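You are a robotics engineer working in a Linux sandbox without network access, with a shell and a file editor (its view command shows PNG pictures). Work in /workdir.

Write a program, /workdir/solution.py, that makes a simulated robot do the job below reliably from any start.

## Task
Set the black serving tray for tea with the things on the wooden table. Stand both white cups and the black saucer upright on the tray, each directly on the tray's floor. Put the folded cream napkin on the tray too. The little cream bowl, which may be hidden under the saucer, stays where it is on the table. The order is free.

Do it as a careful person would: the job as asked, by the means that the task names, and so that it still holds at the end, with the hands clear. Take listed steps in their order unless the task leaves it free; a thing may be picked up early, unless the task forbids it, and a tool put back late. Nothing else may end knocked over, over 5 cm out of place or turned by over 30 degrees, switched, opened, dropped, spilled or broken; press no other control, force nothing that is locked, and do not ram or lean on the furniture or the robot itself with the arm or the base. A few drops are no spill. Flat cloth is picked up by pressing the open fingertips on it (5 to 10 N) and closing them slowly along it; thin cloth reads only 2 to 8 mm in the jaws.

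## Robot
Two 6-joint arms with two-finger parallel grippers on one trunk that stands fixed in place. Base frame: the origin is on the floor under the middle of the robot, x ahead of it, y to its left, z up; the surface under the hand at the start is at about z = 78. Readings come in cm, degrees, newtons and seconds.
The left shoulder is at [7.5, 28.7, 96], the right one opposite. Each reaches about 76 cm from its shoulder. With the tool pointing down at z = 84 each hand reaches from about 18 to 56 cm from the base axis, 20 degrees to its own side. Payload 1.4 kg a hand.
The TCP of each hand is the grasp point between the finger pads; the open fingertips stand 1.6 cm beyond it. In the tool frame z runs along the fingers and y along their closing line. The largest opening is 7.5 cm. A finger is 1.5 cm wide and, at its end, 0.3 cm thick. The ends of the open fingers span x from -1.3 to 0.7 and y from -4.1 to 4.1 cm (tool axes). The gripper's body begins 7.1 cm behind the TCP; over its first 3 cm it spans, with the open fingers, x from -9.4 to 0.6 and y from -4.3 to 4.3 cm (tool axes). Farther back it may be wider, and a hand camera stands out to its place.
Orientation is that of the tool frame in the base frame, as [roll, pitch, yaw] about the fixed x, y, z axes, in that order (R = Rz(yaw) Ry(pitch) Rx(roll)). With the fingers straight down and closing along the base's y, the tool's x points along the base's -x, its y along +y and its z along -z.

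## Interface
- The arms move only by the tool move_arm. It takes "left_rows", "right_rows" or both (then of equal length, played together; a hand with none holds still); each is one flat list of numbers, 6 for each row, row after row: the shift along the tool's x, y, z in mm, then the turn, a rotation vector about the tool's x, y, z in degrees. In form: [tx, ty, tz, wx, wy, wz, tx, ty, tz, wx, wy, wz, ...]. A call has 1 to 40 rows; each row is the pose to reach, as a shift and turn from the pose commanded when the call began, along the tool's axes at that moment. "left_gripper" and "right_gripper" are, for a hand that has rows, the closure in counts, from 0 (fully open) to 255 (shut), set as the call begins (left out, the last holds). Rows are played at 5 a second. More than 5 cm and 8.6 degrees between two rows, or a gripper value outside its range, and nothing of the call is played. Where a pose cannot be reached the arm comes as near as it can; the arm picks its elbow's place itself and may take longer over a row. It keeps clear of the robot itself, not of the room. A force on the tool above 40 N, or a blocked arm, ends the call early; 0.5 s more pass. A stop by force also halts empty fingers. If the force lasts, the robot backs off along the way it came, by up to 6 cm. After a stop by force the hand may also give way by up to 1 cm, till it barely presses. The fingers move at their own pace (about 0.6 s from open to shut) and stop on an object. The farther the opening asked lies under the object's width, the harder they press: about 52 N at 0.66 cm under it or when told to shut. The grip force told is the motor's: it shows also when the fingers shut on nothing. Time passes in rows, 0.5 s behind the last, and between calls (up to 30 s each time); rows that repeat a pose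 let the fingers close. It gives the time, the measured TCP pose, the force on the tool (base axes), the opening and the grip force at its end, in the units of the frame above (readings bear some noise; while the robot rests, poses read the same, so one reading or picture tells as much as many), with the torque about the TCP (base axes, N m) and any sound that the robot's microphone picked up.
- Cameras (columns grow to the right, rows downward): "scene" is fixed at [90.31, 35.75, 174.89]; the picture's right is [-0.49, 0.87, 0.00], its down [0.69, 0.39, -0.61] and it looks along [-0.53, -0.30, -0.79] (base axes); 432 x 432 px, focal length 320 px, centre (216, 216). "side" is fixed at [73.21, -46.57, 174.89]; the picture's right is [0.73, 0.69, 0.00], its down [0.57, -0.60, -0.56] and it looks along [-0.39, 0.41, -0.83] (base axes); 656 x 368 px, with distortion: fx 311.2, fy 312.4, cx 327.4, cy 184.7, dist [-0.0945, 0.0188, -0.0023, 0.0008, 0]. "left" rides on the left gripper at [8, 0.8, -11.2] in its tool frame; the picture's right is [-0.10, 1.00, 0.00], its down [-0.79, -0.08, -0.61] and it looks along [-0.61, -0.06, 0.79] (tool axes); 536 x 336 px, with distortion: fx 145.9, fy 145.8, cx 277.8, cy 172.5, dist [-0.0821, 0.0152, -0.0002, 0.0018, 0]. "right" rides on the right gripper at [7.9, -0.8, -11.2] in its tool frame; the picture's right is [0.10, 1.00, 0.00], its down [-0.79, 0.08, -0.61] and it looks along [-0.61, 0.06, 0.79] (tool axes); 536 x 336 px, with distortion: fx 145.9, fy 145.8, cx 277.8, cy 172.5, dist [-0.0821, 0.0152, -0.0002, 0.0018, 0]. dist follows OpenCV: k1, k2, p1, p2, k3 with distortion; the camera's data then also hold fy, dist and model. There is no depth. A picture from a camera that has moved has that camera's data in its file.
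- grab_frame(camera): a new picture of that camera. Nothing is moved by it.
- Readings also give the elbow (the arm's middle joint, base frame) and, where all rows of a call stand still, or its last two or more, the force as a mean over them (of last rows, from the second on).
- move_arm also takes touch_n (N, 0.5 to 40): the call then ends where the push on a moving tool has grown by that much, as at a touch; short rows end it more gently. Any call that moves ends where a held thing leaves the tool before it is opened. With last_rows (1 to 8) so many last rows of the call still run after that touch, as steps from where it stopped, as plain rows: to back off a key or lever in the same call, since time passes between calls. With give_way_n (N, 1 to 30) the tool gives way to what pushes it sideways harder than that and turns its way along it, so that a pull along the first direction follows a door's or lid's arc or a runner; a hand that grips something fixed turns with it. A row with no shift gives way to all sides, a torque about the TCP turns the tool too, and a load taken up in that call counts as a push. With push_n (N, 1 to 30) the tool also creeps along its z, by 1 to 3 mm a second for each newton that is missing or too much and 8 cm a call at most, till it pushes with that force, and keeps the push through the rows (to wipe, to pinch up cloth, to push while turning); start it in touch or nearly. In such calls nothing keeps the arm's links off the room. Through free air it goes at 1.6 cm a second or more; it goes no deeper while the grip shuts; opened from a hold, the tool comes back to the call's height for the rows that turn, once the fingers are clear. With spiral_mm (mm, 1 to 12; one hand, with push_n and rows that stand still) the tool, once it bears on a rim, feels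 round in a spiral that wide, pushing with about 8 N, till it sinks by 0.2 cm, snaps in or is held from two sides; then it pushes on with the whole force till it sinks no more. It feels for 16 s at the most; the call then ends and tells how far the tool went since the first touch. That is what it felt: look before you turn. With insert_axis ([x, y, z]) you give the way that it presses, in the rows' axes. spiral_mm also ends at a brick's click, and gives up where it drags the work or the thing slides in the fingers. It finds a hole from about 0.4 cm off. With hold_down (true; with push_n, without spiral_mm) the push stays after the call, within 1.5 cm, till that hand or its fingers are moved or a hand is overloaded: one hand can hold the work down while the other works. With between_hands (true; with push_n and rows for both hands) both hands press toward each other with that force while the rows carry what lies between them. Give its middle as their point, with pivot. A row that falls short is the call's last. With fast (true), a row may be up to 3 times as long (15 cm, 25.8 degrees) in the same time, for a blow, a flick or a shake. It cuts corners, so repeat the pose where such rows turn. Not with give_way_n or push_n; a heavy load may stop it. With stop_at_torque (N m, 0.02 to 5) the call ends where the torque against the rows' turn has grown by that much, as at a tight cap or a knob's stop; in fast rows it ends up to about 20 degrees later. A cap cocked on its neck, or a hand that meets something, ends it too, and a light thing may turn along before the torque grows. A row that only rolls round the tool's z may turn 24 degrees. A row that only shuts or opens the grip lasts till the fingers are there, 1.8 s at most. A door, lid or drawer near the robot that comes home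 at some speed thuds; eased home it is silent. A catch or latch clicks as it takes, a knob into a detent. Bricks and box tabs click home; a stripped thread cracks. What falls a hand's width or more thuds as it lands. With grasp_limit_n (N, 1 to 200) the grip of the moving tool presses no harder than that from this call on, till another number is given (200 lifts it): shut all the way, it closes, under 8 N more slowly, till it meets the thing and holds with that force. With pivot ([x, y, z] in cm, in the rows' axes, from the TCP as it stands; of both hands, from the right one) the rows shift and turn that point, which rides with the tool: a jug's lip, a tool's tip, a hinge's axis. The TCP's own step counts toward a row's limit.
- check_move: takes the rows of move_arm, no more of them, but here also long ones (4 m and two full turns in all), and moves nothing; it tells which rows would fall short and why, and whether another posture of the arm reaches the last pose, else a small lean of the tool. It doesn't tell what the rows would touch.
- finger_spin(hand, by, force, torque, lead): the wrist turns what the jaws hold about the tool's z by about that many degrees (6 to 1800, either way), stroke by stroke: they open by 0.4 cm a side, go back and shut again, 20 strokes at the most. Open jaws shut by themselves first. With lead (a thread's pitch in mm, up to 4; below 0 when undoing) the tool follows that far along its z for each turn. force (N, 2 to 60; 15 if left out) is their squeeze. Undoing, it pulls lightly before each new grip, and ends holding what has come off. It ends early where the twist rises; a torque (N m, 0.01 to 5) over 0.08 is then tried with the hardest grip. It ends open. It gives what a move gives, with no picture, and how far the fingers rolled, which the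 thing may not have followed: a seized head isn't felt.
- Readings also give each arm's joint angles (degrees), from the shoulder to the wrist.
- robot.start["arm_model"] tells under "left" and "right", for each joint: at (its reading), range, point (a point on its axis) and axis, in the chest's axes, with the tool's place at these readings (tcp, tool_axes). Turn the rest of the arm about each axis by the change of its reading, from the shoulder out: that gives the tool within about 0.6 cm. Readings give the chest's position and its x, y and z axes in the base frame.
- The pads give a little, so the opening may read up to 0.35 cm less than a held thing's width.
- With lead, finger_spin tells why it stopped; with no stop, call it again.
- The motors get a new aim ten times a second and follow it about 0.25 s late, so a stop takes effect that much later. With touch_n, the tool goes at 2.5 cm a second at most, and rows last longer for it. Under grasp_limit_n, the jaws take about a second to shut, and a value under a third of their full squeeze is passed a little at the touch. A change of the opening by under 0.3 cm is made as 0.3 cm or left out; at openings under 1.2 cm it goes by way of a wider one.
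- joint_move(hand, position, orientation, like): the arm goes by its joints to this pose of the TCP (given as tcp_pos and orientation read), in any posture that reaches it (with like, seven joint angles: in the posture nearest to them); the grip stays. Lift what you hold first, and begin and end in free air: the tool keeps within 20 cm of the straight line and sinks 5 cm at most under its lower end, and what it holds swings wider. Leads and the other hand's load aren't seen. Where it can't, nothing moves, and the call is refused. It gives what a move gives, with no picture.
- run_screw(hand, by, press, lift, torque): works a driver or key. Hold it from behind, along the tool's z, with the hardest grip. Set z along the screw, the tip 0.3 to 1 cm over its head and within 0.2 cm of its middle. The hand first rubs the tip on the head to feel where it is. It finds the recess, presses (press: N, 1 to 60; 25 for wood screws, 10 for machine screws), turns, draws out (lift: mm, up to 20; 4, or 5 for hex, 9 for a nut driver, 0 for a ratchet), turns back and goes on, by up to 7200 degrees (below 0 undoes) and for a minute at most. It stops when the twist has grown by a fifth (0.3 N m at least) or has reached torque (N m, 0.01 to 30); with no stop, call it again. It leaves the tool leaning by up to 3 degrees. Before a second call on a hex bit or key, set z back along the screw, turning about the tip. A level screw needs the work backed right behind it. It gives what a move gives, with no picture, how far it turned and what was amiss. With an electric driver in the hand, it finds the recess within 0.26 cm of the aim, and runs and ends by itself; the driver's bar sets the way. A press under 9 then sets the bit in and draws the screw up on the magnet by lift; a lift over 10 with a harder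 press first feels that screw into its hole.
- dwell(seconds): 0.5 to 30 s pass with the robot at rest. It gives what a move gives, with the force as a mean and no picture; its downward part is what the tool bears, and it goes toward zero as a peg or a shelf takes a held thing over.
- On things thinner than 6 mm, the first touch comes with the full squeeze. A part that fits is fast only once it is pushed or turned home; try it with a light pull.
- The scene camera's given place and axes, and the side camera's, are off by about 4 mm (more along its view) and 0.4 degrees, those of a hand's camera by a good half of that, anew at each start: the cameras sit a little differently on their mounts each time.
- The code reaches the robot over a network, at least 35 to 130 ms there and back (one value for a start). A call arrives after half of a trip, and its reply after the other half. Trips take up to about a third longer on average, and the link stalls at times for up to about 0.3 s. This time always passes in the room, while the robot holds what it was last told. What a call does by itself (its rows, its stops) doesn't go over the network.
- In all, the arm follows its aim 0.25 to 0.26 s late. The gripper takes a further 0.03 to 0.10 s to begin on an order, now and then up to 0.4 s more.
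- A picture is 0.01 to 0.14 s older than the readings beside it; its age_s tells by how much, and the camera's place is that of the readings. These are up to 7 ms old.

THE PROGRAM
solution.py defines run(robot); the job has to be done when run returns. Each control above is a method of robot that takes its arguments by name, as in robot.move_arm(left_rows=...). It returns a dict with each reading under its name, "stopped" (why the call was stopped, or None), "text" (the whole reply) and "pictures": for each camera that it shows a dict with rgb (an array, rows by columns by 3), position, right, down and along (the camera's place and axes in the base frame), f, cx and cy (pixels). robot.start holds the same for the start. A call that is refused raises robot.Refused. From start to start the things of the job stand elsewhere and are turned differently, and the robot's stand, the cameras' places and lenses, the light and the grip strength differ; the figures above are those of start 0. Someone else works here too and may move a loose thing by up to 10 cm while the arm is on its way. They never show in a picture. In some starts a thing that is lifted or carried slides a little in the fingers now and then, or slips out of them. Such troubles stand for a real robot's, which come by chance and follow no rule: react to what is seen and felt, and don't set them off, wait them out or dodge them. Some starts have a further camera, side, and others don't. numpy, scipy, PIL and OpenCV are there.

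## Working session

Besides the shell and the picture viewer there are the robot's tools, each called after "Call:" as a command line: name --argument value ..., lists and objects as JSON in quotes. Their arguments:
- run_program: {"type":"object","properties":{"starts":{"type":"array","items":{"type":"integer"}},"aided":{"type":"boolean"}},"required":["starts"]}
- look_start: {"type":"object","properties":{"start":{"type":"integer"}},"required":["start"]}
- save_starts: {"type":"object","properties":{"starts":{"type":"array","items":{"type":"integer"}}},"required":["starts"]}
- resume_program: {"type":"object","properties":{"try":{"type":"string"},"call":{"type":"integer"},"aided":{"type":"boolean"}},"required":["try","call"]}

Start 0 reads:
time: 0.0
left_tcp_pos: [25.67, 9.17, 99.93]
left_orientation: [-179.7, 0.1, 179.8]
left_force: [1.1, 0.4, 0.1]
left_torque: [0.0, -0.01, -0.02]
left_width: 7.49
left_finger_force: 0.0
left_joint angles: [40.8, 9.9, 0.0, 89.4, 80.4, 89.8, 40.6]
left_elbow: [11.0, 25.7, 122.0]
right_tcp_pos: [25.46, -47.56, 99.79]
right_orientation: [-179.1, 0.0, 179.7]
right_force: [0.3, 0.2, -1.3]
right_torque: [-0.01, 0.01, 0.01]
right_width: 7.49
right_finger_force: 0.1
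right_joint angles: [-35.9, 4.8, 0.0, 95.5, 79.2, 90.7, -35.7]
right_elbow: [9.41, -32.5, 122.32]
chest position: [0.02, -0.0, 96.01]
chest axes: [[1.0, -0.0002, 0.0], [0.0002, 1.0, 0.0], [0.0, 0.0, 1.0]]
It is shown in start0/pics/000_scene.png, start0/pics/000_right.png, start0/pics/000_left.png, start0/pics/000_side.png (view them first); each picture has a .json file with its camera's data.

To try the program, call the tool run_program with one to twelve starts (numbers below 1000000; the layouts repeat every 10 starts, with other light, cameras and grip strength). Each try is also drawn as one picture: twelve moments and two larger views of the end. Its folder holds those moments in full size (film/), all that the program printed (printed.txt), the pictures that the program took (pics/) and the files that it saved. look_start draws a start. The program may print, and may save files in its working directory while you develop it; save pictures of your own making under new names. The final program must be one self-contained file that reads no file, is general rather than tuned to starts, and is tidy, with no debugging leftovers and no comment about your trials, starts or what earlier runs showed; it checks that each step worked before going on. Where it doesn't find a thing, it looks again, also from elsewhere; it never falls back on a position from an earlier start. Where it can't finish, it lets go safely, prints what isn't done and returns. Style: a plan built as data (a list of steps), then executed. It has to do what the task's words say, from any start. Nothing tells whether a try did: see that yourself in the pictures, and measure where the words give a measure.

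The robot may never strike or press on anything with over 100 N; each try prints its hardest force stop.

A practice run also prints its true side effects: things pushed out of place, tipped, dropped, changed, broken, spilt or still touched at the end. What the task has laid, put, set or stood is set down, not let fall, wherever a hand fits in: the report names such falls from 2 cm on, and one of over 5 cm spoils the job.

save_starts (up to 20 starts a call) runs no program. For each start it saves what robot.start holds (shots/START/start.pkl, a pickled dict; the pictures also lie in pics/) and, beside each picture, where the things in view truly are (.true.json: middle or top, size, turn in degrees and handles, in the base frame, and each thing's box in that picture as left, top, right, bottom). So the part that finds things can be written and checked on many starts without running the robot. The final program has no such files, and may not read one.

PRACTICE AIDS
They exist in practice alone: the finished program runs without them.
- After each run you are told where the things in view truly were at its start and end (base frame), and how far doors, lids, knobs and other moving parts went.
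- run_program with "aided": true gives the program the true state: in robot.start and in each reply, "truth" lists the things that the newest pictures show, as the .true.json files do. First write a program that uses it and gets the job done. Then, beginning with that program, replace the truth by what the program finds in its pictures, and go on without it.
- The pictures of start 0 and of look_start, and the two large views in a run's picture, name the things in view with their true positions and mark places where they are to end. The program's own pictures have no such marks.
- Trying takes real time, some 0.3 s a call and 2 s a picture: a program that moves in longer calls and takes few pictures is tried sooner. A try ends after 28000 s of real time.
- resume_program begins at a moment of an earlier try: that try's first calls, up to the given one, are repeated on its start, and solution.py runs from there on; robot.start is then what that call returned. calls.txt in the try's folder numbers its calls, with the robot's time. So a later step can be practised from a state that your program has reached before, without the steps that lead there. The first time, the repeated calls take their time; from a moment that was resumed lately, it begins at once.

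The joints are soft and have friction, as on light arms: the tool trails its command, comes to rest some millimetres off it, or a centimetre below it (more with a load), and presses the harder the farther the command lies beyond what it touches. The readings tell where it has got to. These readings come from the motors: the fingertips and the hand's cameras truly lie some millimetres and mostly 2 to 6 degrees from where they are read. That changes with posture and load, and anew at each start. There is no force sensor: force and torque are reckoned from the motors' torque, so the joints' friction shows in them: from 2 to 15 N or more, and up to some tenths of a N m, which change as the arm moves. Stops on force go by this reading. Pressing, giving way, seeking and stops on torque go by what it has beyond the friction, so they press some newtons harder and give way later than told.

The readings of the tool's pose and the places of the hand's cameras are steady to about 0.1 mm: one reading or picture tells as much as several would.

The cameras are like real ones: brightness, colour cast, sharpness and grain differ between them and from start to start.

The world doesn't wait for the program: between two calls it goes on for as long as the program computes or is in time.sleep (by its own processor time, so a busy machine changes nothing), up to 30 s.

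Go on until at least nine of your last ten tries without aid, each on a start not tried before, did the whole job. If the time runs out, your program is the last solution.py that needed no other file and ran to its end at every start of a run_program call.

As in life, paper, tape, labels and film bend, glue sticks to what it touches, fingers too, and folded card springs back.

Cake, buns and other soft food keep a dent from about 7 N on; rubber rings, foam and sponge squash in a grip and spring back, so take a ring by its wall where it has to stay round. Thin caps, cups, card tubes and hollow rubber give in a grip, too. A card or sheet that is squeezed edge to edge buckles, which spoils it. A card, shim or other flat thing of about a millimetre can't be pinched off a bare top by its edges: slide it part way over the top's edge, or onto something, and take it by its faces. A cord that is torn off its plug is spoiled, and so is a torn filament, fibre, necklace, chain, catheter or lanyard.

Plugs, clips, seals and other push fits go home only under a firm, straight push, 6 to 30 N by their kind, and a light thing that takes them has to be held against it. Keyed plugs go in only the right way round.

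```bash
cd /workdir; ls -laR . | head -50; cat start0/pics/*.json; python3 -c "import numpy, scipy, cv2, PIL; print(numpy.__version__, scipy.__version__, cv2.__version__, PIL.__version__)"; nproc; free -g; pip list 2>/dev/null
```

```text
.:
total 16
drwxr-xr-x  4 agent agent 4096 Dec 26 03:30 .
drwxr-xr-x 22 root  root  4096 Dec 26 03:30 ..
drwxr-xr-x  2 agent agent 4096 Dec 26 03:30 pics
drwxr-xr-x  3 agent agent 4096 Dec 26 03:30 start0

./pics:
total 8
drwxr-xr-x 2 agent agent 4096 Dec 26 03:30 .
drwxr-xr-x 4 agent agent 4096 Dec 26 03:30 ..

./start0:
total 12
drwxr-xr-x 3 agent agent 4096 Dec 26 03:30 .
drwxr-xr-x 4 agent agent 4096 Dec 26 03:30 ..
drwxr-xr-x 2 agent agent 4096 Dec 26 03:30 pics

./start0/pics:
total 1132
drwxr-xr-x 2 agent agent   4096 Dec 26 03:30 .
drwxr-xr-x 3 agent agent   4096 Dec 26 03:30 ..
-rw-r--r-- 1 agent agent    274 Jan  1  1970 000_left.json
-rw-r--r-- 1 agent agent 230698 Jan  1  1970 000_left.png
-rw-r--r-- 1 agent agent    274 Jan  1  1970 000_right.json
-rw-r--r-- 1 agent agent 256888 Jan  1  1970 000_right.png
-rw-r--r-- 1 agent agent    196 Jan  1  1970 000_scene.json
-rw-r--r-- 1 agent agent 292516 Jan  1  1970 000_scene.png
-rw-r--r-- 1 agent agent    273 Jan  1  1970 000_side.json
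-rw-r--r-- 1 agent agent 346518 Jan  1  1970 000_side.png
{"position": [17.74, 9.97, 111.03], "right": [0.1014, 0.9948, -0.0052], "down": [0.7865, -0.077, 0.6128], "along": [0.6092, -0.0663, -0.7902], "f": 145.9, "cx": 277.8, "cy": 172.5, "fy": 145.8, "dist": [-0.0821, 0.0152, -0.0002, 0.0018, 0], "model": "radial", "age_s": 0.03}{"position": [17.5, -48.06, 111.04], "right": [-0.0926, 0.9955, -0.0151], "down": [0.7879, 0.0826, 0.6103], "along": [0.6088, 0.0447, -0.792], "f": 145.9, "cx": 277.8, "cy": 172.5, "fy": 145.8, "dist": [-0.0821, 0.0152, -0.0002, 0.0018, 0], "model": "radial", "age_s": 0.03}{"position": [90.31, 35.75, 174.89], "right": [-0.4914, 0.8709, 0.0], "down": [0.6891, 0.3888, -0.6115], "along": [-0.5326, -0.3005, -0.7912], "f": 320.4, "cx": 216.0, "cy": 216.0, "age_s": 0.044}{"position": [73.21, -46.57, 174.89], "right": [0.7251, 0.6886, 0.0], "down": [0.5696, -0.5998, -0.562], "along": [-0.387, 0.4075, -0.8272], "f": 311.2, "cx": 327.4, "cy": 184.7, "fy": 312.4, "dist": [-0.0945, 0.0188, -0.0023, 0.0008, 0], "model": "radial", "age_s": 0.017}2.3.5 1.16.1 4.12.0 12.3.0
2
               total        used        free      shared  buff/cache   available
Mem:               3           0           3           0           0           3
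Swap:              0           0           0
```

View /workdir/start0/pics/000_scene.png

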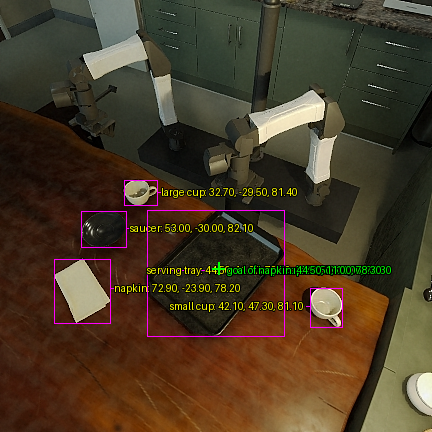

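View /workdir/start0/pics/000_side.png

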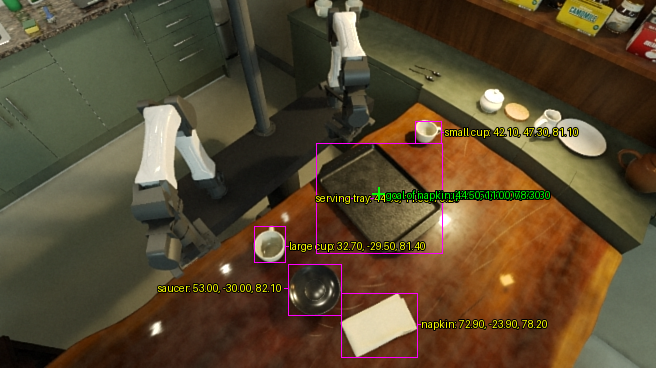

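View /workdir/start0/pics/000_left.png

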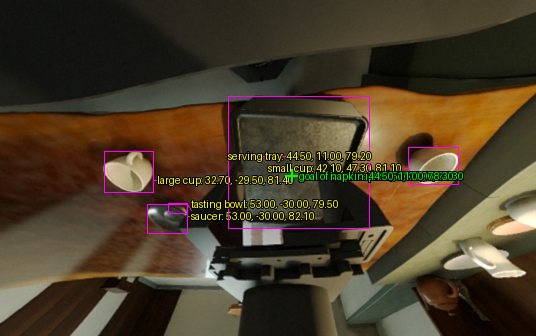

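View /workdir/start0/pics/000_right.png

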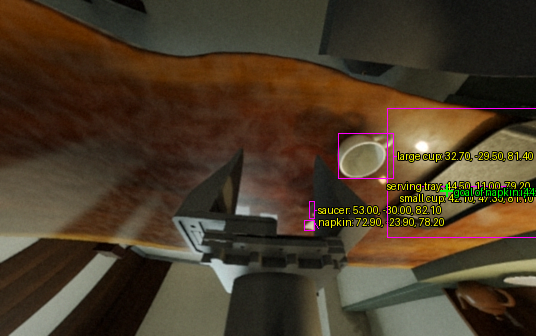

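Call:
save_starts --starts '[0,1,2,3,4,5,6,7,8,9,10,11,12,13,14,15,16,17,18,19]'

```text
shots/0: start.pkl, pics/000_scene.true.json, pics/000_right.true.json, pics/000_left.true.json, pics/000_side.true.json
shots/1: start.pkl, pics/000_scene.true.json, pics/000_right.true.json, pics/000_left.true.json, pics/000_side.true.json
shots/2: start.pkl, pics/000_scene.true.json, pics/000_right.true.json, pics/000_left.true.json, pics/000_side.true.json
shots/3: start.pkl, pics/000_scene.true.json, pics/000_right.true.json, pics/000_left.true.json, pics/000_side.true.json
shots/4: start.pkl, pics/000_scene.true.json, pics/000_right.true.json, pics/000_left.true.json, pics/000_side.true.json
shots/5: start.pkl, pics/000_scene.true.json, pics/000_right.true.json, pics/000_left.true.json, pics/000_side.true.json
shots/6: start.pkl, pics/000_scene.true.json, pics/000_right.true.json, pics/000_left.true.json, pics/000_side.true.json
shots/7: start.pkl, pics/000_scene.true.json, pics/000_right.true.json, pics/000_left.true.json, pics/000_side.true.json
shots/8: start.pkl, pics/000_scene.true.json, pics/000_right.true.json, pics/000_left.true.json, pics/000_side.true.json
shots/9: start.pkl, pics/000_scene.true.json, pics/000_right.true.json, pics/000_left.true.json, pics/000_side.true.json
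shots/10: start.pkl, pics/000_scene.true.json, pics/000_right.true.json, pics/000_left.true.json, pics/000_side.true.json
shots/11: start.pkl, pics/000_scene.true.json, pics/000_right.true.json, pics/000_left.true.json, pics/000_side.true.json
shots/12: start.pkl, pics/000_scene.true.json, pics/000_right.true.json, pics/000_left.true.json, pics/000_side.true.json
shots/13: start.pkl, pics/000_scene.true.json, pics/000_right.true.json, pics/000_left.true.json, pics/000_side.true.json
shots/14: start.pkl, pics/000_scene.true.json, pics/000_right.true.json, pics/000_left.true.json, pics/000_side.true.json
shots/15: start.pkl, pics/000_scene.true.json, pics/000_right.true.json, pics/000_left.true.json, pics/000_side.true.json
shots/16: start.pkl, pics/000_scene.true.json, pics/000_right.true.json, pics/000_left.true.json, pics/000_side.true.json
shots/17: start.pkl, pics/000_scene.true.json, pics/000_right.true.json, pics/000_left.true.json, pics/000_side.true.json
shots/18: start.pkl, pics/000_scene.true.json, pics/000_right.true.json, pics/000_left.true.json, pics/000_side.true.json
shots/19: start.pkl, pics/000_scene.true.json, pics/000_right.true.json, pics/000_left.true.json, pics/000_side.true.json
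```

```bash
cd /workdir; ls shots/1 shots/1/pics; cat shots/0/pics/000_scene.true.json; echo; python3 -c "
import pickle, pprint
d=pickle.load(open('shots/0/start.pkl','rb'))
for k,v in d.items():
    if k=='pictures':
        for c,p in v.items(): print(c,{kk:(vv if kk!='rgb' else vv.shape) for kk,vv in p.items()})
    else: print(k, repr(v))
"
```

```text
shots/1:
pics
start.pkl

shots/1/pics:
000_left.json
000_left.png
000_left.true.json
000_right.json
000_right.png
000_right.true.json
000_scene.json
000_scene.png
000_scene.true.json
000_side.json
000_side.png
000_side.true.json
{"time_s": 0.0, "things": [{"name": "saucer", "centre": [53.0, -30.0, 82.1], "size": [15.2, 14.8, 2.3], "yaw": -90.0, "tilt": 0, "foot_top_z": [81.0, 83.3], "box": [81, 211, 126, 247]}, {"name": "tray", "top": [44.5, 11.0, 78.3], "size": [33.6, 26.6], "yaw": -11.0}, {"name": "small cup", "centre": [42.1, 47.3, 81.1], "size": [11.7, 9.0, 6.3], "yaw": 54.0, "tilt": 0, "foot_top_z": [78.0, 84.3], "handles": [[45.2, 51.6, 81.9]], "box": [310, 288, 342, 327]}, {"name": "large cup", "centre": [32.7, -29.5, 81.4], "size": [12.2, 9.5, 6.9], "yaw": 135.0, "tilt": 0, "foot_top_z": [78.0, 84.9], "handles": [[28.7, -25.5, 82.3]], "box": [124, 180, 157, 205]}, {"name": "napkin", "centre": [72.9, -23.9, 78.2], "corners": [[81.9, -17.2, 78.1], [71.5, -12.8, 78.1], [64.5, -31.2, 78.4], [73.9, -34.9, 78.0]], "top_z": 79.0, "own_corners": [[71.5, -12.8, 78.1], [72.8, -13.4, 78.4], [71.4, -13.3, 78.2], [73.6, -12.9, 78.2]], "lies_open": 0.27, "box": [54, 259, 110, 323]}, {"name": "serving tray", "centre": [44.5, 11.0, 79.2], "size": [43.2, 30.3, 2.3], "yaw": -11.0, "tilt": 0, "foot_top_z": [78.0, 80.3], "handles": [[24.4, 14.7, 80.1], [64.6, 7.3, 80.1]], "box": [147, 210, 284, 336]}, {"name": "tasting bowl", "centre":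 [53.0, -30.0, 79.5], "size": [8.5, 8.3, 3.0], "yaw": -90.0, "tilt": 0, "foot_top_z": [78.0, 81.0]}]}
stopped None
text 'time: 0.0\nleft_tcp_pos: [25.67, 9.17, 99.93]\nleft_orientation: [-179.7, 0.1, 179.8]\nleft_force: [1.1, 0.4, 0.1]\nleft_torque: [0.0, -0.01, -0.02]\nleft_width: 7.49\nleft_finger_force: 0.0\nleft_joint angles: [40.8, 9.9, 0.0, 89.4, 80.4, 89.8, 40.6]\nleft_elbow: [11.0, 25.7, 122.0]\nright_tcp_pos: [25.46, -47.56, 99.79]\nright_orientation: [-179.1, 0.0, 179.7]\nright_force: [0.3, 0.2, -1.3]\nright_torque: [-0.01, 0.01, 0.01]\nright_width: 7.49\nright_finger_force: 0.1\nright_joint angles: [-35.9, 4.8, 0.0, 95.5, 79.2, 90.7, -35.7]\nright_elbow: [9.41, -32.5, 122.32]\nchest position: [0.02, -0.0, 96.01]\nchest axes: [[1.0, -0.0002, 0.0], [0.0002, 1.0, 0.0], [0.0, 0.0, 1.0]]'
time 0.0
left_tcp_pos [25.67, 9.17, 99.93]
left_orientation [-179.7, 0.1, 179.8]
left_force [1.1, 0.4, 0.1]
left_torque [0.0, -0.01, -0.02]
left_width 7.49
left_finger_force 0.0
left_joint angles [40.8, 9.9, 0.0, 89.4, 80.4, 89.8, 40.6]
left_elbow [11.0, 25.7, 122.0]
right_tcp_pos [25.46, -47.56, 99.79]
right_orientation [-179.1, 0.0, 179.7]
right_force [0.3, 0.2, -1.3]
right_torque [-0.01, 0.01, 0.01]
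right_width 7.49
right_finger_force 0.1
right_joint angles [-35.9, 4.8, 0.0, 95.5, 79.2, 90.7, -35.7]
right_elbow [9.41, -32.5, 122.32]
chest position [0.02, -0.0, 96.01]
chest axes [[1.0, -0.0002, 0.0], [0.0002, 1.0, 0.0], [0.0, 0.0, 1.0]]
scene {'position': array([ 90.31,  35.75, 174.89]), 'right': array([-0.4914,  0.8709,  0.    ]), 'down': array([ 0.6891,  0.3888, -0.6115]), 'along': array([-0.5326, -0.3005, -0.7912]), 'f': 320.4, 'cx': 216.0, 'cy': 216.0, 'age_s': 0.044, 'rgb': (432, 432, 3)}
right {'position': array([ 17.5 , -48.06, 111.04]), 'right': array([-0.0926,  0.9955, -0.0151]), 'down': array([0.7879, 0.0826, 0.6103]), 'along': array([ 0.6088,  0.0447, -0.792 ]), 'f': 145.9, 'cx': 277.8, 'cy': 172.5, 'fy': 145.8, 'dist': array([-0.0821,  0.0152, -0.0002,  0.0018,  0.    ]), 'model': 'radial', 'age_s': 0.03, 'rgb': (336, 536, 3)}
left {'position': array([ 17.74,   9.97, 111.03]), 'right': array([ 0.1014,  0.9948, -0.0052]), 'down': array([ 0.7865, -0.077 ,  0.6128]), 'along': array([ 0.6092, -0.0663, -0.7902]), 'f': 145.9, 'cx': 277.8, 'cy': 172.5, 'fy': 145.8, 'dist': array([-0.0821,  0.0152, -0.0002,  0.0018,  0.    ]), 'model': 'radial', 'age_s': 0.03, 'rgb': (336, 536, 3)}
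side {'position': array([ 73.21, -46.57, 174.89]), 'right': array([0.7251, 0.6886, 0.    ]), 'down': array([ 0.5696, -0.5998, -0.562 ]), 'along': array([-0.387 ,  0.4075, -0.8272]), 'f': 311.2, 'cx': 327.4, 'cy': 184.7, 'fy': 312.4, 'dist': array([-0.0945,  0.0188, -0.0023,  0.0008,  0.    ]), 'model': 'radial', 'age_s': 0.017, 'rgb': (368, 656, 3)}
arm_model {'left': {'at': [40.78, 9.95, 0.0, 89.37, 80.41, 89.82, 40.61], 'range': [[-148.0, 173.0], [-88.0, 118.0], [0.0, 0.0], [2.0, 175.0], [-88.0, 88.0], [2.0, 178.0], [-118.0, 118.0]], 'point': [[6.0, 30.0, -4.09], [7.51, 28.69, 0.0], [7.51, 28.69, 0.0], [10.97, 25.71, 26.0], [30.01, 9.29, 27.96], [33.03, 6.68, 20.57], [30.04, 9.24, 17.03]], 'axis': [[0.0, 0.0, -1.0], [0.6532, 0.7572, 0.0], [0.0, 0.0, 0.0], [0.6532, 0.7572, 0.0], [0.6532, 0.7572, 0.0], [0.7572, -0.6532, 0.0048], [-0.0016, 0.0055, 1.0]], 'slides': [False, False, False, False, False, False, False], 'tcp': [25.66, 9.19, 3.92], 'tool_axes': [[-1.0, 0.0031, -0.0016], [0.0031, 1.0, -0.0055], [0.0016, -0.0055, -1.0]]}, 'right': {'at': [-35.95, 4.84, 0.0, 95.45, 79.18, 90.71, -35.7], 'range': [[-148.0, 173.0], [-88.0, 118.0], [0.0, 0.0], [2.0, 175.0], [-88.0, 88.0], [2.0, 178.0], [-118.0, 118.0]], 'point': [[6.0, -30.0, -4.09], [7.62, -31.17, 0.0], [7.62, -31.17, 0.0], [9.42, -32.48, 26.31], [29.81, -47.26, 27.83], [33.06, -49.62, 20.47], [29.86, -47.36, 16.9]], 'axis': [[0.0, 0.0, 1.0], [0.587, 0.8096, 0.0], [0.0, 0.0, 0.0], [0.587, 0.8096, 0.0], [0.587, 0.8096, 0.0], [-0.8095, 0.587, -0.0091], [0.0001, -0.0154, -0.9999]], 'slides': [False, False, False, False, False, False, False], 'tcp': [25.46, -47.54, 3.8], 'tool_axes': [[-1.0, 0.0043, -0.0001], [0.0043, 0.9999, -0.0154], [0.0001, -0.0154, -0.9999]]}}
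```

```bash
cd /workdir; python3 -c "
import pickle, json, os
for s in range(20):
    d=pickle.load(open(f'shots/{s}/start.pkl','rb'))
    print('---',s, list(d['pictures']), d['left_tcp_pos'], d['right_tcp_pos'], d['pictures']['scene']['position'], d['pictures']['scene']['f'], d['chest position'])
    t=json.load(open(f'shots/{s}/pics/000_scene.true.json'))
    for th in t['things']:
        print('   ',th['name'], th.get('centre',th.get('top')), th.get('size'), th.get('yaw'), th.get('tilt'), th.get('foot_top_z'), th.get('corners',''), th.get('top_z',''))
"
python3 -c "
from PIL import Image
for cam,(w,h),nc in (('scene',(432,432),4),):
  for part in (0,1):
    im=Image.new('RGB',(w*4,h*3))
    for i in range(10):
        im.paste(Image.open(f'/workdir/shots/{part*10+i}/pics/000_{cam}.png'),((i%4)*w,(i//4)*h))
    im.save(f'/tmp/m_{cam}{part}.png')
"
```

```text
--- 0 ['scene', 'right', 'left', 'side'] [25.67, 9.17, 99.93] [25.46, -47.56, 99.79] [ 90.31  35.75 174.89] 320.4 [0.02, -0.0, 96.01]
    saucer [53.0, -30.0, 82.1] [15.2, 14.8, 2.3] -90.0 0 [81.0, 83.3]  
    tray [44.5, 11.0, 78.3] [33.6, 26.6] -11.0 None None  
    small cup [42.1, 47.3, 81.1] [11.7, 9.0, 6.3] 54.0 0 [78.0, 84.3]  
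    large cup [32.7, -29.5, 81.4] [12.2, 9.5, 6.9] 135.0 0 [78.0, 84.9]  
    napkin [72.9, -23.9, 78.2] None None None None [[81.9, -17.2, 78.1], [71.5, -12.8, 78.1], [64.5, -31.2, 78.4], [73.9, -34.9, 78.0]] 79.0
    serving tray [44.5, 11.0, 79.2] [43.2, 30.3, 2.3] -11.0 0 [78.0, 80.3]  
    tasting bowl [53.0, -30.0, 79.5] [8.5, 8.3, 3.0] -90.0 0 [78.0, 81.0]  
--- 1 ['scene', 'right', 'left', 'side'] [27.26, 0.37, 100.09] [19.43, -52.53, 99.98] [ 48.96 -62.41 172.59] 355.3 [0.02, -0.01, 95.99]
    saucer [48.0, -40.0, 82.1] [15.2, 14.8, 2.3] -90.0 0 [81.0, 83.3]  
    tray [37.9, -3.9, 78.3] [33.6, 26.6] -88.0 None None  
    small cup [44.5, 30.2, 81.1] [11.7, 9.0, 6.3] 136.0 0 [78.0, 84.3]  
    large cup [28.0, -46.1, 81.4] [12.2, 9.5, 6.9] 123.0 0 [78.0, 84.9]  
    napkin [67.9, -33.9, 78.2] None None None None [[76.9, -27.2, 78.1], [66.5, -22.8, 78.1], [59.5, -41.2, 78.4], [68.9, -44.9, 78.0]] 79.0
    serving tray [37.9, -3.9, 79.2] [43.2, 30.3, 2.3] -88.0 0 [78.0, 80.3]  
    tasting bowl [48.0, -40.0, 79.5] [8.5, 8.3, 3.0] -90.0 0 [78.0, 81.0]  
--- 2 ['scene', 'right', 'left', 'side'] [27.34, 0.93, 100.02] [20.48, -51.81, 99.75] [103.89  14.89 156.59] 336.2 [-0.01, 0.0, 96.0]
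    saucer [48.0, -40.0, 82.1] [15.2, 14.8, 2.3] -90.0 0 [81.0, 83.3]  
    tray [47.1, -0.5, 78.3] [33.6, 26.6] 14.0 None None  
    small cup [48.3, 26.9, 81.1] [11.7, 9.0, 6.3] 13.0 0 [78.0, 84.3]  
    large cup [32.7, -42.9, 81.4] [12.2, 9.5, 6.9] 74.0 0 [78.0, 84.9]  
    napkin [67.9, -33.9, 78.2] None None None None [[76.9, -27.2, 78.1], [66.5, -22.8, 78.1], [59.5, -41.2, 78.4], [68.9, -44.9, 78.0]] 79.0
    serving tray [47.1, -0.5, 79.2] [43.2, 30.3, 2.3] 14.0 0 [78.0, 80.3]  
    tasting bowl [48.0, -40.0, 79.5] [8.5, 8.3, 3.0] -90.0 0 [78.0, 81.0]  
--- 3 ['scene', 'right', 'left', 'side'] [26.92, 5.08, 99.97] [20.96, -51.46, 101.9] [105.91   1.25 158.88] 358.7 [-0.0, 0.01, 96.03]
    saucer [53.0, -40.0, 82.1] [15.2, 14.8, 2.3] -90.0 0 [81.0, 83.3]  
    tray [50.5, -3.7, 78.3] [33.6, 26.6] 1.0 None None  
    small cup [43.0, 26.1, 81.1] [11.7, 9.0, 6.3] -143.0 0 [78.0, 84.3]  
    large cup [28.3, -32.3, 81.4] [12.2, 9.5, 6.9] 7.0 0 [78.0, 84.9]  
    napkin [72.9, -33.9, 78.2] None None None None [[81.9, -27.2, 78.1], [71.5, -22.8, 78.1], [64.5, -41.2, 78.4], [73.9, -44.9, 78.0]] 79.0
    serving tray [50.5, -3.7, 79.2] [43.2, 30.3, 2.3] 1.0 0 [78.0, 80.3]  
    tasting bowl [53.0, -40.0, 79.5] [8.5, 8.3, 3.0] -90.0 0 [78.0, 81.0]  
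--- 4 ['scene', 'right', 'left', 'side'] [26.73, 5.8, 99.96] [23.63, -48.95, 100.29] [ 99.92   5.82 166.56] 353.2 [-0.02, 0.0, 95.99]
    saucer [53.0, -35.0, 82.1] [15.2, 14.8, 2.3] -90.0 0 [81.0, 83.3]  
    tray [40.4, 6.2, 78.3] [33.6, 26.6] 175.0 None None  
    small cup [58.3, 33.3, 81.1] [11.7, 9.0, 6.3] -147.0 0 [78.0, 84.3]  
    large cup [32.7, -26.4, 81.4] [12.2, 9.5, 6.9] -37.0 0 [78.0, 84.9]  
    napkin [72.9, -28.9, 78.2] None None None None [[81.9, -22.2, 78.1], [71.5, -17.8, 78.1], [64.5, -36.2, 78.4], [73.9, -39.9, 78.0]] 79.0
    serving tray [40.4, 6.2, 79.2] [43.2, 30.3, 2.3] 175.0 0 [78.0, 80.3]  
    tasting bowl [53.0, -35.0, 79.5] [8.5, 8.3, 3.0] -90.0 0 [78.0, 81.0]  
--- 5 ['scene', 'right', 'left', 'side'] [27.09, 4.02, 99.97] [21.19, -51.41, 99.78] [ 84.67 -46.09 168.45] 395.8 [-0.02, -0.01, 96.0]
    saucer [53.0, -40.0, 82.1] [15.2, 14.8, 2.3] -90.0 0 [81.0, 83.3]  
    tray [52.8, -5.1, 78.3] [33.6, 26.6] -174.0 None None  
    small cup [52.3, 26.6, 81.1] [11.7, 9.0, 6.3] 104.0 0 [78.0, 84.3]  
    large cup [33.0, -31.4, 81.4] [12.2, 9.5, 6.9] -108.0 0 [78.0, 84.9]  
    napkin [72.9, -33.9, 78.2] None None None None [[81.9, -27.2, 78.1], [71.5, -22.8, 78.1], [64.5, -41.2, 78.4], [73.9, -44.9, 78.0]] 79.0
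    serving tray [52.8, -5.1, 79.2] [43.2, 30.3, 2.3] -174.0 0 [78.0, 80.3]  
    tasting bowl [53.0, -40.0, 79.5] [8.5, 8.3, 3.0] -90.0 0 [78.0, 81.0]  
--- 6 ['scene', 'right', 'left', 'side'] [27.14, 3.77, 99.98] [23.42, -49.81, 99.75] [105.4  -35.02 164.71] 433.4 [-0.02, 0.01, 96.0]
    saucer [53.0, -35.0, 82.1] [15.2, 14.8, 2.3] -90.0 0 [81.0, 83.3]  
    tray [56.3, 3.6, 78.3] [33.6, 26.6] 176.0 None None  
    small cup [38.8, 31.5, 81.1] [11.7, 9.0, 6.3] -83.0 0 [78.0, 84.3]  
    large cup [32.9, -28.6, 81.4] [12.2, 9.5, 6.9] 158.0 0 [78.0, 84.9]  
    napkin [72.9, -28.9, 78.2] None None None None [[81.9, -22.2, 78.1], [71.5, -17.8, 78.1], [64.5, -36.2, 78.4], [73.9, -39.9, 78.0]] 79.0
    serving tray [56.3, 3.6, 79.2] [43.2, 30.3, 2.3] 176.0 0 [78.0, 80.3]  
    tasting bowl [53.0, -35.0, 79.5] [8.5, 8.3, 3.0] -90.0 0 [78.0, 81.0]  
--- 7 ['scene', 'right', 'left', 'side'] [27.08, 1.09, 99.98] [20.3, -51.83, 99.82] [ 77.18  38.23 171.4 ] 315.5 [0.0, 0.01, 95.99]
    saucer [53.0, -40.0, 82.1] [15.2, 14.8, 2.3] -90.0 0 [81.0, 83.3]  
    tray [41.9, -5.4, 78.3] [33.6, 26.6] -95.0 None None  
    small cup [43.8, 27.2, 81.1] [11.7, 9.0, 6.3] -82.0 0 [78.0, 84.3]  
    large cup [34.2, -36.4, 81.4] [12.2, 9.5, 6.9] -27.0 0 [78.0, 84.9]  
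    napkin [72.9, -33.9, 78.2] None None None None [[81.9, -27.2, 78.1], [71.5, -22.8, 78.1], [64.5, -41.2, 78.4], [73.9, -44.9, 78.0]] 79.0
    serving tray [41.9, -5.4, 79.2] [43.2, 30.3, 2.3] -95.0 0 [78.0, 80.3]  
    tasting bowl [53.0, -40.0, 79.5] [8.5, 8.3, 3.0] -90.0 0 [78.0, 81.0]  
--- 8 ['scene', 'right', 'left', 'side'] [27.13, 1.8, 100.07] [21.59, -51.11, 99.82] [113.08   8.32 166.81] 361.1 [0.0, -0.01, 96.0]
    saucer [53.0, -40.0, 82.1] [15.2, 14.8, 2.3] -90.0 0 [81.0, 83.3]  
    tray [58.2, -3.8, 78.3] [33.6, 26.6] -9.0 None None  
    small cup [43.3, 36.6, 81.1] [11.7, 9.0, 6.3] -170.0 0 [78.0, 84.3]  
    large cup [36.5, -38.0, 81.4] [12.2, 9.5, 6.9] 60.0 0 [78.0, 84.9]  
    napkin [72.9, -33.9, 78.2] None None None None [[81.9, -27.2, 78.1], [71.5, -22.8, 78.1], [64.5, -41.2, 78.4], [73.9, -44.9, 78.0]] 79.0
    serving tray [58.2, -3.8, 79.2] [43.2, 30.3, 2.3] -9.0 0 [78.0, 80.3]  
    tasting bowl [53.0, -40.0, 79.5] [8.5, 8.3, 3.0] -90.0 0 [78.0, 81.0]  
--- 9 ['scene', 'right', 'left', 'side'] [26.96, 4.59, 99.98] [21.99, -50.45, 99.88] [ 70.8   64.29 163.71] 315.8 [-0.01, -0.01, 95.99]
    saucer [53.0, -35.0, 82.1] [15.2, 14.8, 2.3] -90.0 0 [81.0, 83.3]  
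    tray [44.6, 0.8, 78.3] [33.6, 26.6] -82.0 None None  
    small cup [39.5, 41.7, 81.1] [11.7, 9.0, 6.3] 90.0 0 [78.0, 84.3]  
    large cup [27.2, -41.5, 81.4] [12.2, 9.5, 6.9] 138.0 0 [78.0, 84.9]  
    napkin [72.9, -28.9, 78.2] None None None None [[81.9, -22.2, 78.1], [71.5, -17.8, 78.1], [64.5, -36.2, 78.4], [73.9, -39.9, 78.0]] 79.0
    serving tray [44.6, 0.8, 79.2] [43.2, 30.3, 2.3] -82.0 0 [78.0, 80.3]  
    tasting bowl [53.0, -35.0, 79.5] [8.5, 8.3, 3.0] -90.0 0 [78.0, 81.0]  
--- 10 ['scene', 'right', 'left', 'side'] [26.27, 7.78, 99.91] [25.18, -47.1, 102.27] [110.22 -23.02 161.12] 333.5 [0.01, -0.0, 96.0]
    saucer [53.0, -30.0, 82.1] [15.2, 14.8, 2.3] -90.0 0 [81.0, 83.3]  
    tray [44.5, 11.0, 78.3] [33.6, 26.6] -11.0 None None  
    small cup [42.1, 47.3, 81.1] [11.7, 9.0, 6.3] 54.0 0 [78.0, 84.3]  
    large cup [32.7, -29.5, 81.4] [12.2, 9.5, 6.9] 135.0 0 [78.0, 84.9]  
    napkin [72.9, -23.9, 78.2] None None None None [[81.9, -17.2, 78.1], [71.5, -12.8, 78.1], [64.5, -31.2, 78.4], [73.9, -34.9, 78.0]] 79.0
    serving tray [44.5, 11.0, 79.2] [43.2, 30.3, 2.3] -11.0 0 [78.0, 80.3]  
    tasting bowl [53.0, -30.0, 79.5] [8.5, 8.3, 3.0] -90.0 0 [78.0, 81.0]  
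--- 11 ['scene', 'right', 'left', 'side'] [27.25, -0.32, 100.08] [19.15, -52.39, 99.86] [ 71.98 -63.9  163.77] 390.7 [-0.02, -0.01, 96.02]
    saucer [48.0, -40.0, 82.1] [15.2, 14.8, 2.3] -90.0 0 [81.0, 83.3]  
    tray [37.9, -3.9, 78.3] [33.6, 26.6] -88.0 None None  
    small cup [44.5, 30.2, 81.1] [11.7, 9.0, 6.3] 136.0 0 [78.0, 84.3]  
    large cup [28.0, -46.1, 81.4] [12.2, 9.5, 6.9] 123.0 0 [78.0, 84.9]  
    napkin [67.9, -33.9, 78.2] None None None None [[76.9, -27.2, 78.1], [66.5, -22.7, 78.1], [59.5, -41.2, 78.4], [68.9, -44.9, 78.0]] 79.0
    serving tray [37.9, -3.9, 79.2] [43.2, 30.3, 2.3] -88.0 0 [78.0, 80.3]  
    tasting bowl [48.0, -40.0, 79.5] [8.5, 8.3, 3.0] -90.0 0 [78.0, 81.0]  
--- 12 ['scene', 'right', 'left', 'side'] [26.93, 2.83, 100.1] [20.22, -51.71, 99.79] [ 94.59  37.16 153.09] 318.5 [-0.0, -0.0, 96.02]
    saucer [48.0, -40.0, 82.1] [15.2, 14.8, 2.3] -90.0 0 [81.0, 83.3]  
    tray [47.1, -0.5, 78.3] [33.6, 26.6] 14.0 None None  
    small cup [48.3, 26.9, 81.1] [11.7, 9.0, 6.3] 13.0 0 [78.0, 84.3]  
    large cup [32.7, -42.9, 81.4] [12.2, 9.5, 6.9] 74.0 0 [78.0, 84.9]  
    napkin [67.9, -33.9, 78.2] None None None None [[76.9, -27.2, 78.1], [66.5, -22.8, 78.1], [59.5, -41.2, 78.4], [68.9, -44.9, 78.0]] 79.0
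    serving tray [47.1, -0.5, 79.2] [43.2, 30.3, 2.3] 14.0 0 [78.0, 80.3]  
    tasting bowl [48.0, -40.0, 79.5] [8.5, 8.3, 3.0] -90.0 0 [78.0, 81.0]  
--- 13 ['scene', 'right', 'left', 'side'] [26.88, 5.19, 99.93] [20.93, -51.35, 99.83] [100.72  37.27 147.24] 305.7 [0.0, -0.02, 96.01]
    saucer [53.0, -40.0, 82.1] [15.2, 14.8, 2.3] -90.0 0 [81.0, 83.3]  
    tray [50.5, -3.7, 78.3] [33.6, 26.6] 1.0 None None  
    small cup [43.0, 26.1, 81.1] [11.7, 9.0, 6.3] -143.0 0 [78.0, 84.3]  
    large cup [28.3, -32.3, 81.4] [12.2, 9.5, 6.9] 7.0 0 [78.0, 84.9]  
    napkin [72.9, -33.9, 78.2] None None None None [[81.9, -27.2, 78.1], [71.5, -22.8, 78.1], [64.5, -41.2, 78.4], [73.9, -44.9, 78.0]] 79.0
    serving tray [50.5, -3.7, 79.2] [43.2, 30.3, 2.3] 1.0 0 [78.0, 80.3]  
    tasting bowl [53.0, -40.0, 79.5] [8.5, 8.3, 3.0] -90.0 0 [78.0, 81.0]  
--- 14 ['scene', 'right', 'left', 'side'] [26.94, 5.04, 99.96] [23.59, -48.95, 99.88] [112.88  32.42 140.43] 324.4 [-0.02, -0.0, 95.97]
    saucer [53.0, -35.0, 82.1] [15.2, 14.8, 2.3] -90.0 0 [81.0, 83.3]  
    tray [40.4, 6.2, 78.3] [33.6, 26.6] 175.0 None None  
    small cup [58.3, 33.3, 81.1] [11.7, 9.0, 6.3] -147.0 0 [78.0, 84.3]  
    large cup [32.7, -26.4, 81.4] [12.2, 9.5, 6.9] -37.0 0 [78.0, 84.9]  
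    napkin [72.9, -28.9, 78.2] None None None None [[81.9, -22.2, 78.1], [71.5, -17.8, 78.1], [64.5, -36.2, 78.4], [73.9, -39.9, 78.0]] 79.0
    serving tray [40.4, 6.2, 79.2] [43.2, 30.3, 2.3] 175.0 0 [78.0, 80.3]  
    tasting bowl [53.0, -35.0, 79.5] [8.5, 8.3, 3.0] -90.0 0 [78.0, 81.0]  
--- 15 ['scene', 'right', 'left', 'side'] [27.32, 1.69, 99.99] [21.16, -51.57, 99.77] [113.13  -1.77 153.15] 371.5 [-0.01, -0.02, 95.99]
    saucer [53.0, -40.0, 82.1] [15.2, 14.8, 2.3] -90.0 0 [81.0, 83.3]  
    tray [52.8, -5.1, 78.3] [33.6, 26.6] -174.0 None None  
    small cup [52.3, 26.6, 81.1] [11.7, 9.0, 6.3] 104.0 0 [78.0, 84.3]  
    large cup [33.0, -31.4, 81.4] [12.2, 9.5, 6.9] -108.0 0 [78.0, 84.9]  
    napkin [72.9, -33.9, 78.2] None None None None [[81.9, -27.2, 78.1], [71.5, -22.8, 78.1], [64.5, -41.2, 78.4], [73.9, -44.9, 78.0]] 79.0
    serving tray [52.8, -5.1, 79.2] [43.2, 30.3, 2.3] -174.0 0 [78.0, 80.3]  
    tasting bowl [53.0, -40.0, 79.5] [8.5, 8.3, 3.0] -90.0 0 [78.0, 81.0]  
--- 16 ['scene', 'right', 'left', 'side'] [27.13, 3.84, 99.98] [23.41, -49.82, 99.75] [127.52  -7.26 143.22] 415.6 [-0.01, 0.0, 96.01]
    saucer [53.0, -35.0, 82.1] [15.2, 14.8, 2.3] -90.0 0 [81.0, 83.3]  
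    tray [56.3, 3.6, 78.3] [33.6, 26.6] 176.0 None None  
    small cup [38.8, 31.5, 81.1] [11.7, 9.0, 6.3] -83.0 0 [78.0, 84.3]  
    large cup [32.9, -28.6, 81.4] [12.2, 9.5, 6.9] 158.0 0 [78.0, 84.9]  
    napkin [72.9, -28.9, 78.2] None None None None [[81.9, -22.2, 78.1], [71.5, -17.8, 78.1], [64.5, -36.2, 78.4], [73.9, -39.9, 78.0]] 79.0
    serving tray [56.3, 3.6, 79.2] [43.2, 30.3, 2.3] 176.0 0 [78.0, 80.3]  
    tasting bowl [53.0, -35.0, 79.5] [8.5, 8.3, 3.0] -90.0 0 [78.0, 81.0]  
--- 17 ['scene', 'right', 'left', 'side'] [27.0, 2.29, 99.97] [20.1, -51.72, 102.92] [122.71  23.21 192.89] 482.7 [0.01, 0.01, 96.02]
    saucer [53.0, -40.0, 82.1] [15.2, 14.8, 2.3] -90.0 0 [81.0, 83.3]  
    tray [41.9, -5.4, 78.3] [33.6, 26.6] -95.0 None None  
    small cup [43.8, 27.2, 81.1] [11.7, 9.0, 6.3] -82.0 0 [78.0, 84.3]  
    large cup [34.2, -36.4, 81.4] [12.2, 9.5, 6.9] -27.0 0 [78.0, 84.9]  
    napkin [72.9, -33.9, 78.2] None None None None [[81.9, -27.2, 78.1], [71.5, -22.8, 78.1], [64.5, -41.2, 78.4], [73.9, -44.9, 78.0]] 79.0
    serving tray [41.9, -5.4, 79.2] [43.2, 30.3, 2.3] -95.0 0 [78.0, 80.3]  
    tasting bowl [53.0, -40.0, 79.5] [8.5, 8.3, 3.0] -90.0 0 [78.0, 81.0]  
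--- 18 ['scene', 'right', 'left', 'side'] [27.19, 2.92, 100.0] [21.57, -51.08, 99.81] [ 96.72 -53.57 164.19] 412.4 [-0.01, -0.02, 96.0]
    saucer [53.0, -40.0, 82.1] [15.2, 14.8, 2.3] -90.0 0 [81.0, 83.3]  
    tray [58.2, -3.8, 78.3] [33.6, 26.6] -9.0 None None  
    small cup [43.3, 36.6, 81.1] [11.7, 9.0, 6.3] -170.0 0 [78.0, 84.3]  
    large cup [36.5, -38.0, 81.4] [12.2, 9.5, 6.9] 60.0 0 [78.0, 84.9]  
    napkin [72.9, -33.9, 78.2] None None None None [[81.9, -27.2, 78.1], [71.5, -22.8, 78.1], [64.5, -41.2, 78.4], [73.9, -44.9, 78.0]] 79.0
    serving tray [58.2, -3.8, 79.2] [43.2, 30.3, 2.3] -9.0 0 [78.0, 80.3]  
    tasting bowl [53.0, -40.0, 79.5] [8.5, 8.3, 3.0] -90.0 0 [78.0, 81.0]  
--- 19 ['scene', 'right', 'left', 'side'] [26.77, 5.54, 99.98] [22.31, -50.8, 99.75] [106.2   41.13 155.82] 309.2 [0.01, 0.01, 96.0]
    saucer [53.0, -35.0, 82.1] [15.2, 14.8, 2.3] -90.0 0 [81.0, 83.3]  
    tray [44.6, 0.8, 78.3] [33.6, 26.6] -82.0 None None  
    small cup [39.5, 41.7, 81.1] [11.7, 9.0, 6.3] 90.0 0 [78.0, 84.3]  
    large cup [27.2, -41.5, 81.4] [12.2, 9.5, 6.9] 138.0 0 [78.0, 84.9]  
    napkin [72.9, -28.9, 78.2] None None None None [[81.9, -22.2, 78.1], [71.5, -17.8, 78.1], [64.5, -36.2, 78.4], [73.9, -39.9, 78.0]] 79.0
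    serving tray [44.6, 0.8, 79.2] [43.2, 30.3, 2.3] -82.0 0 [78.0, 80.3]  
    tasting bowl [53.0, -35.0, 79.5] [8.5, 8.3, 3.0] -90.0 0 [78.0, 81.0]  
```

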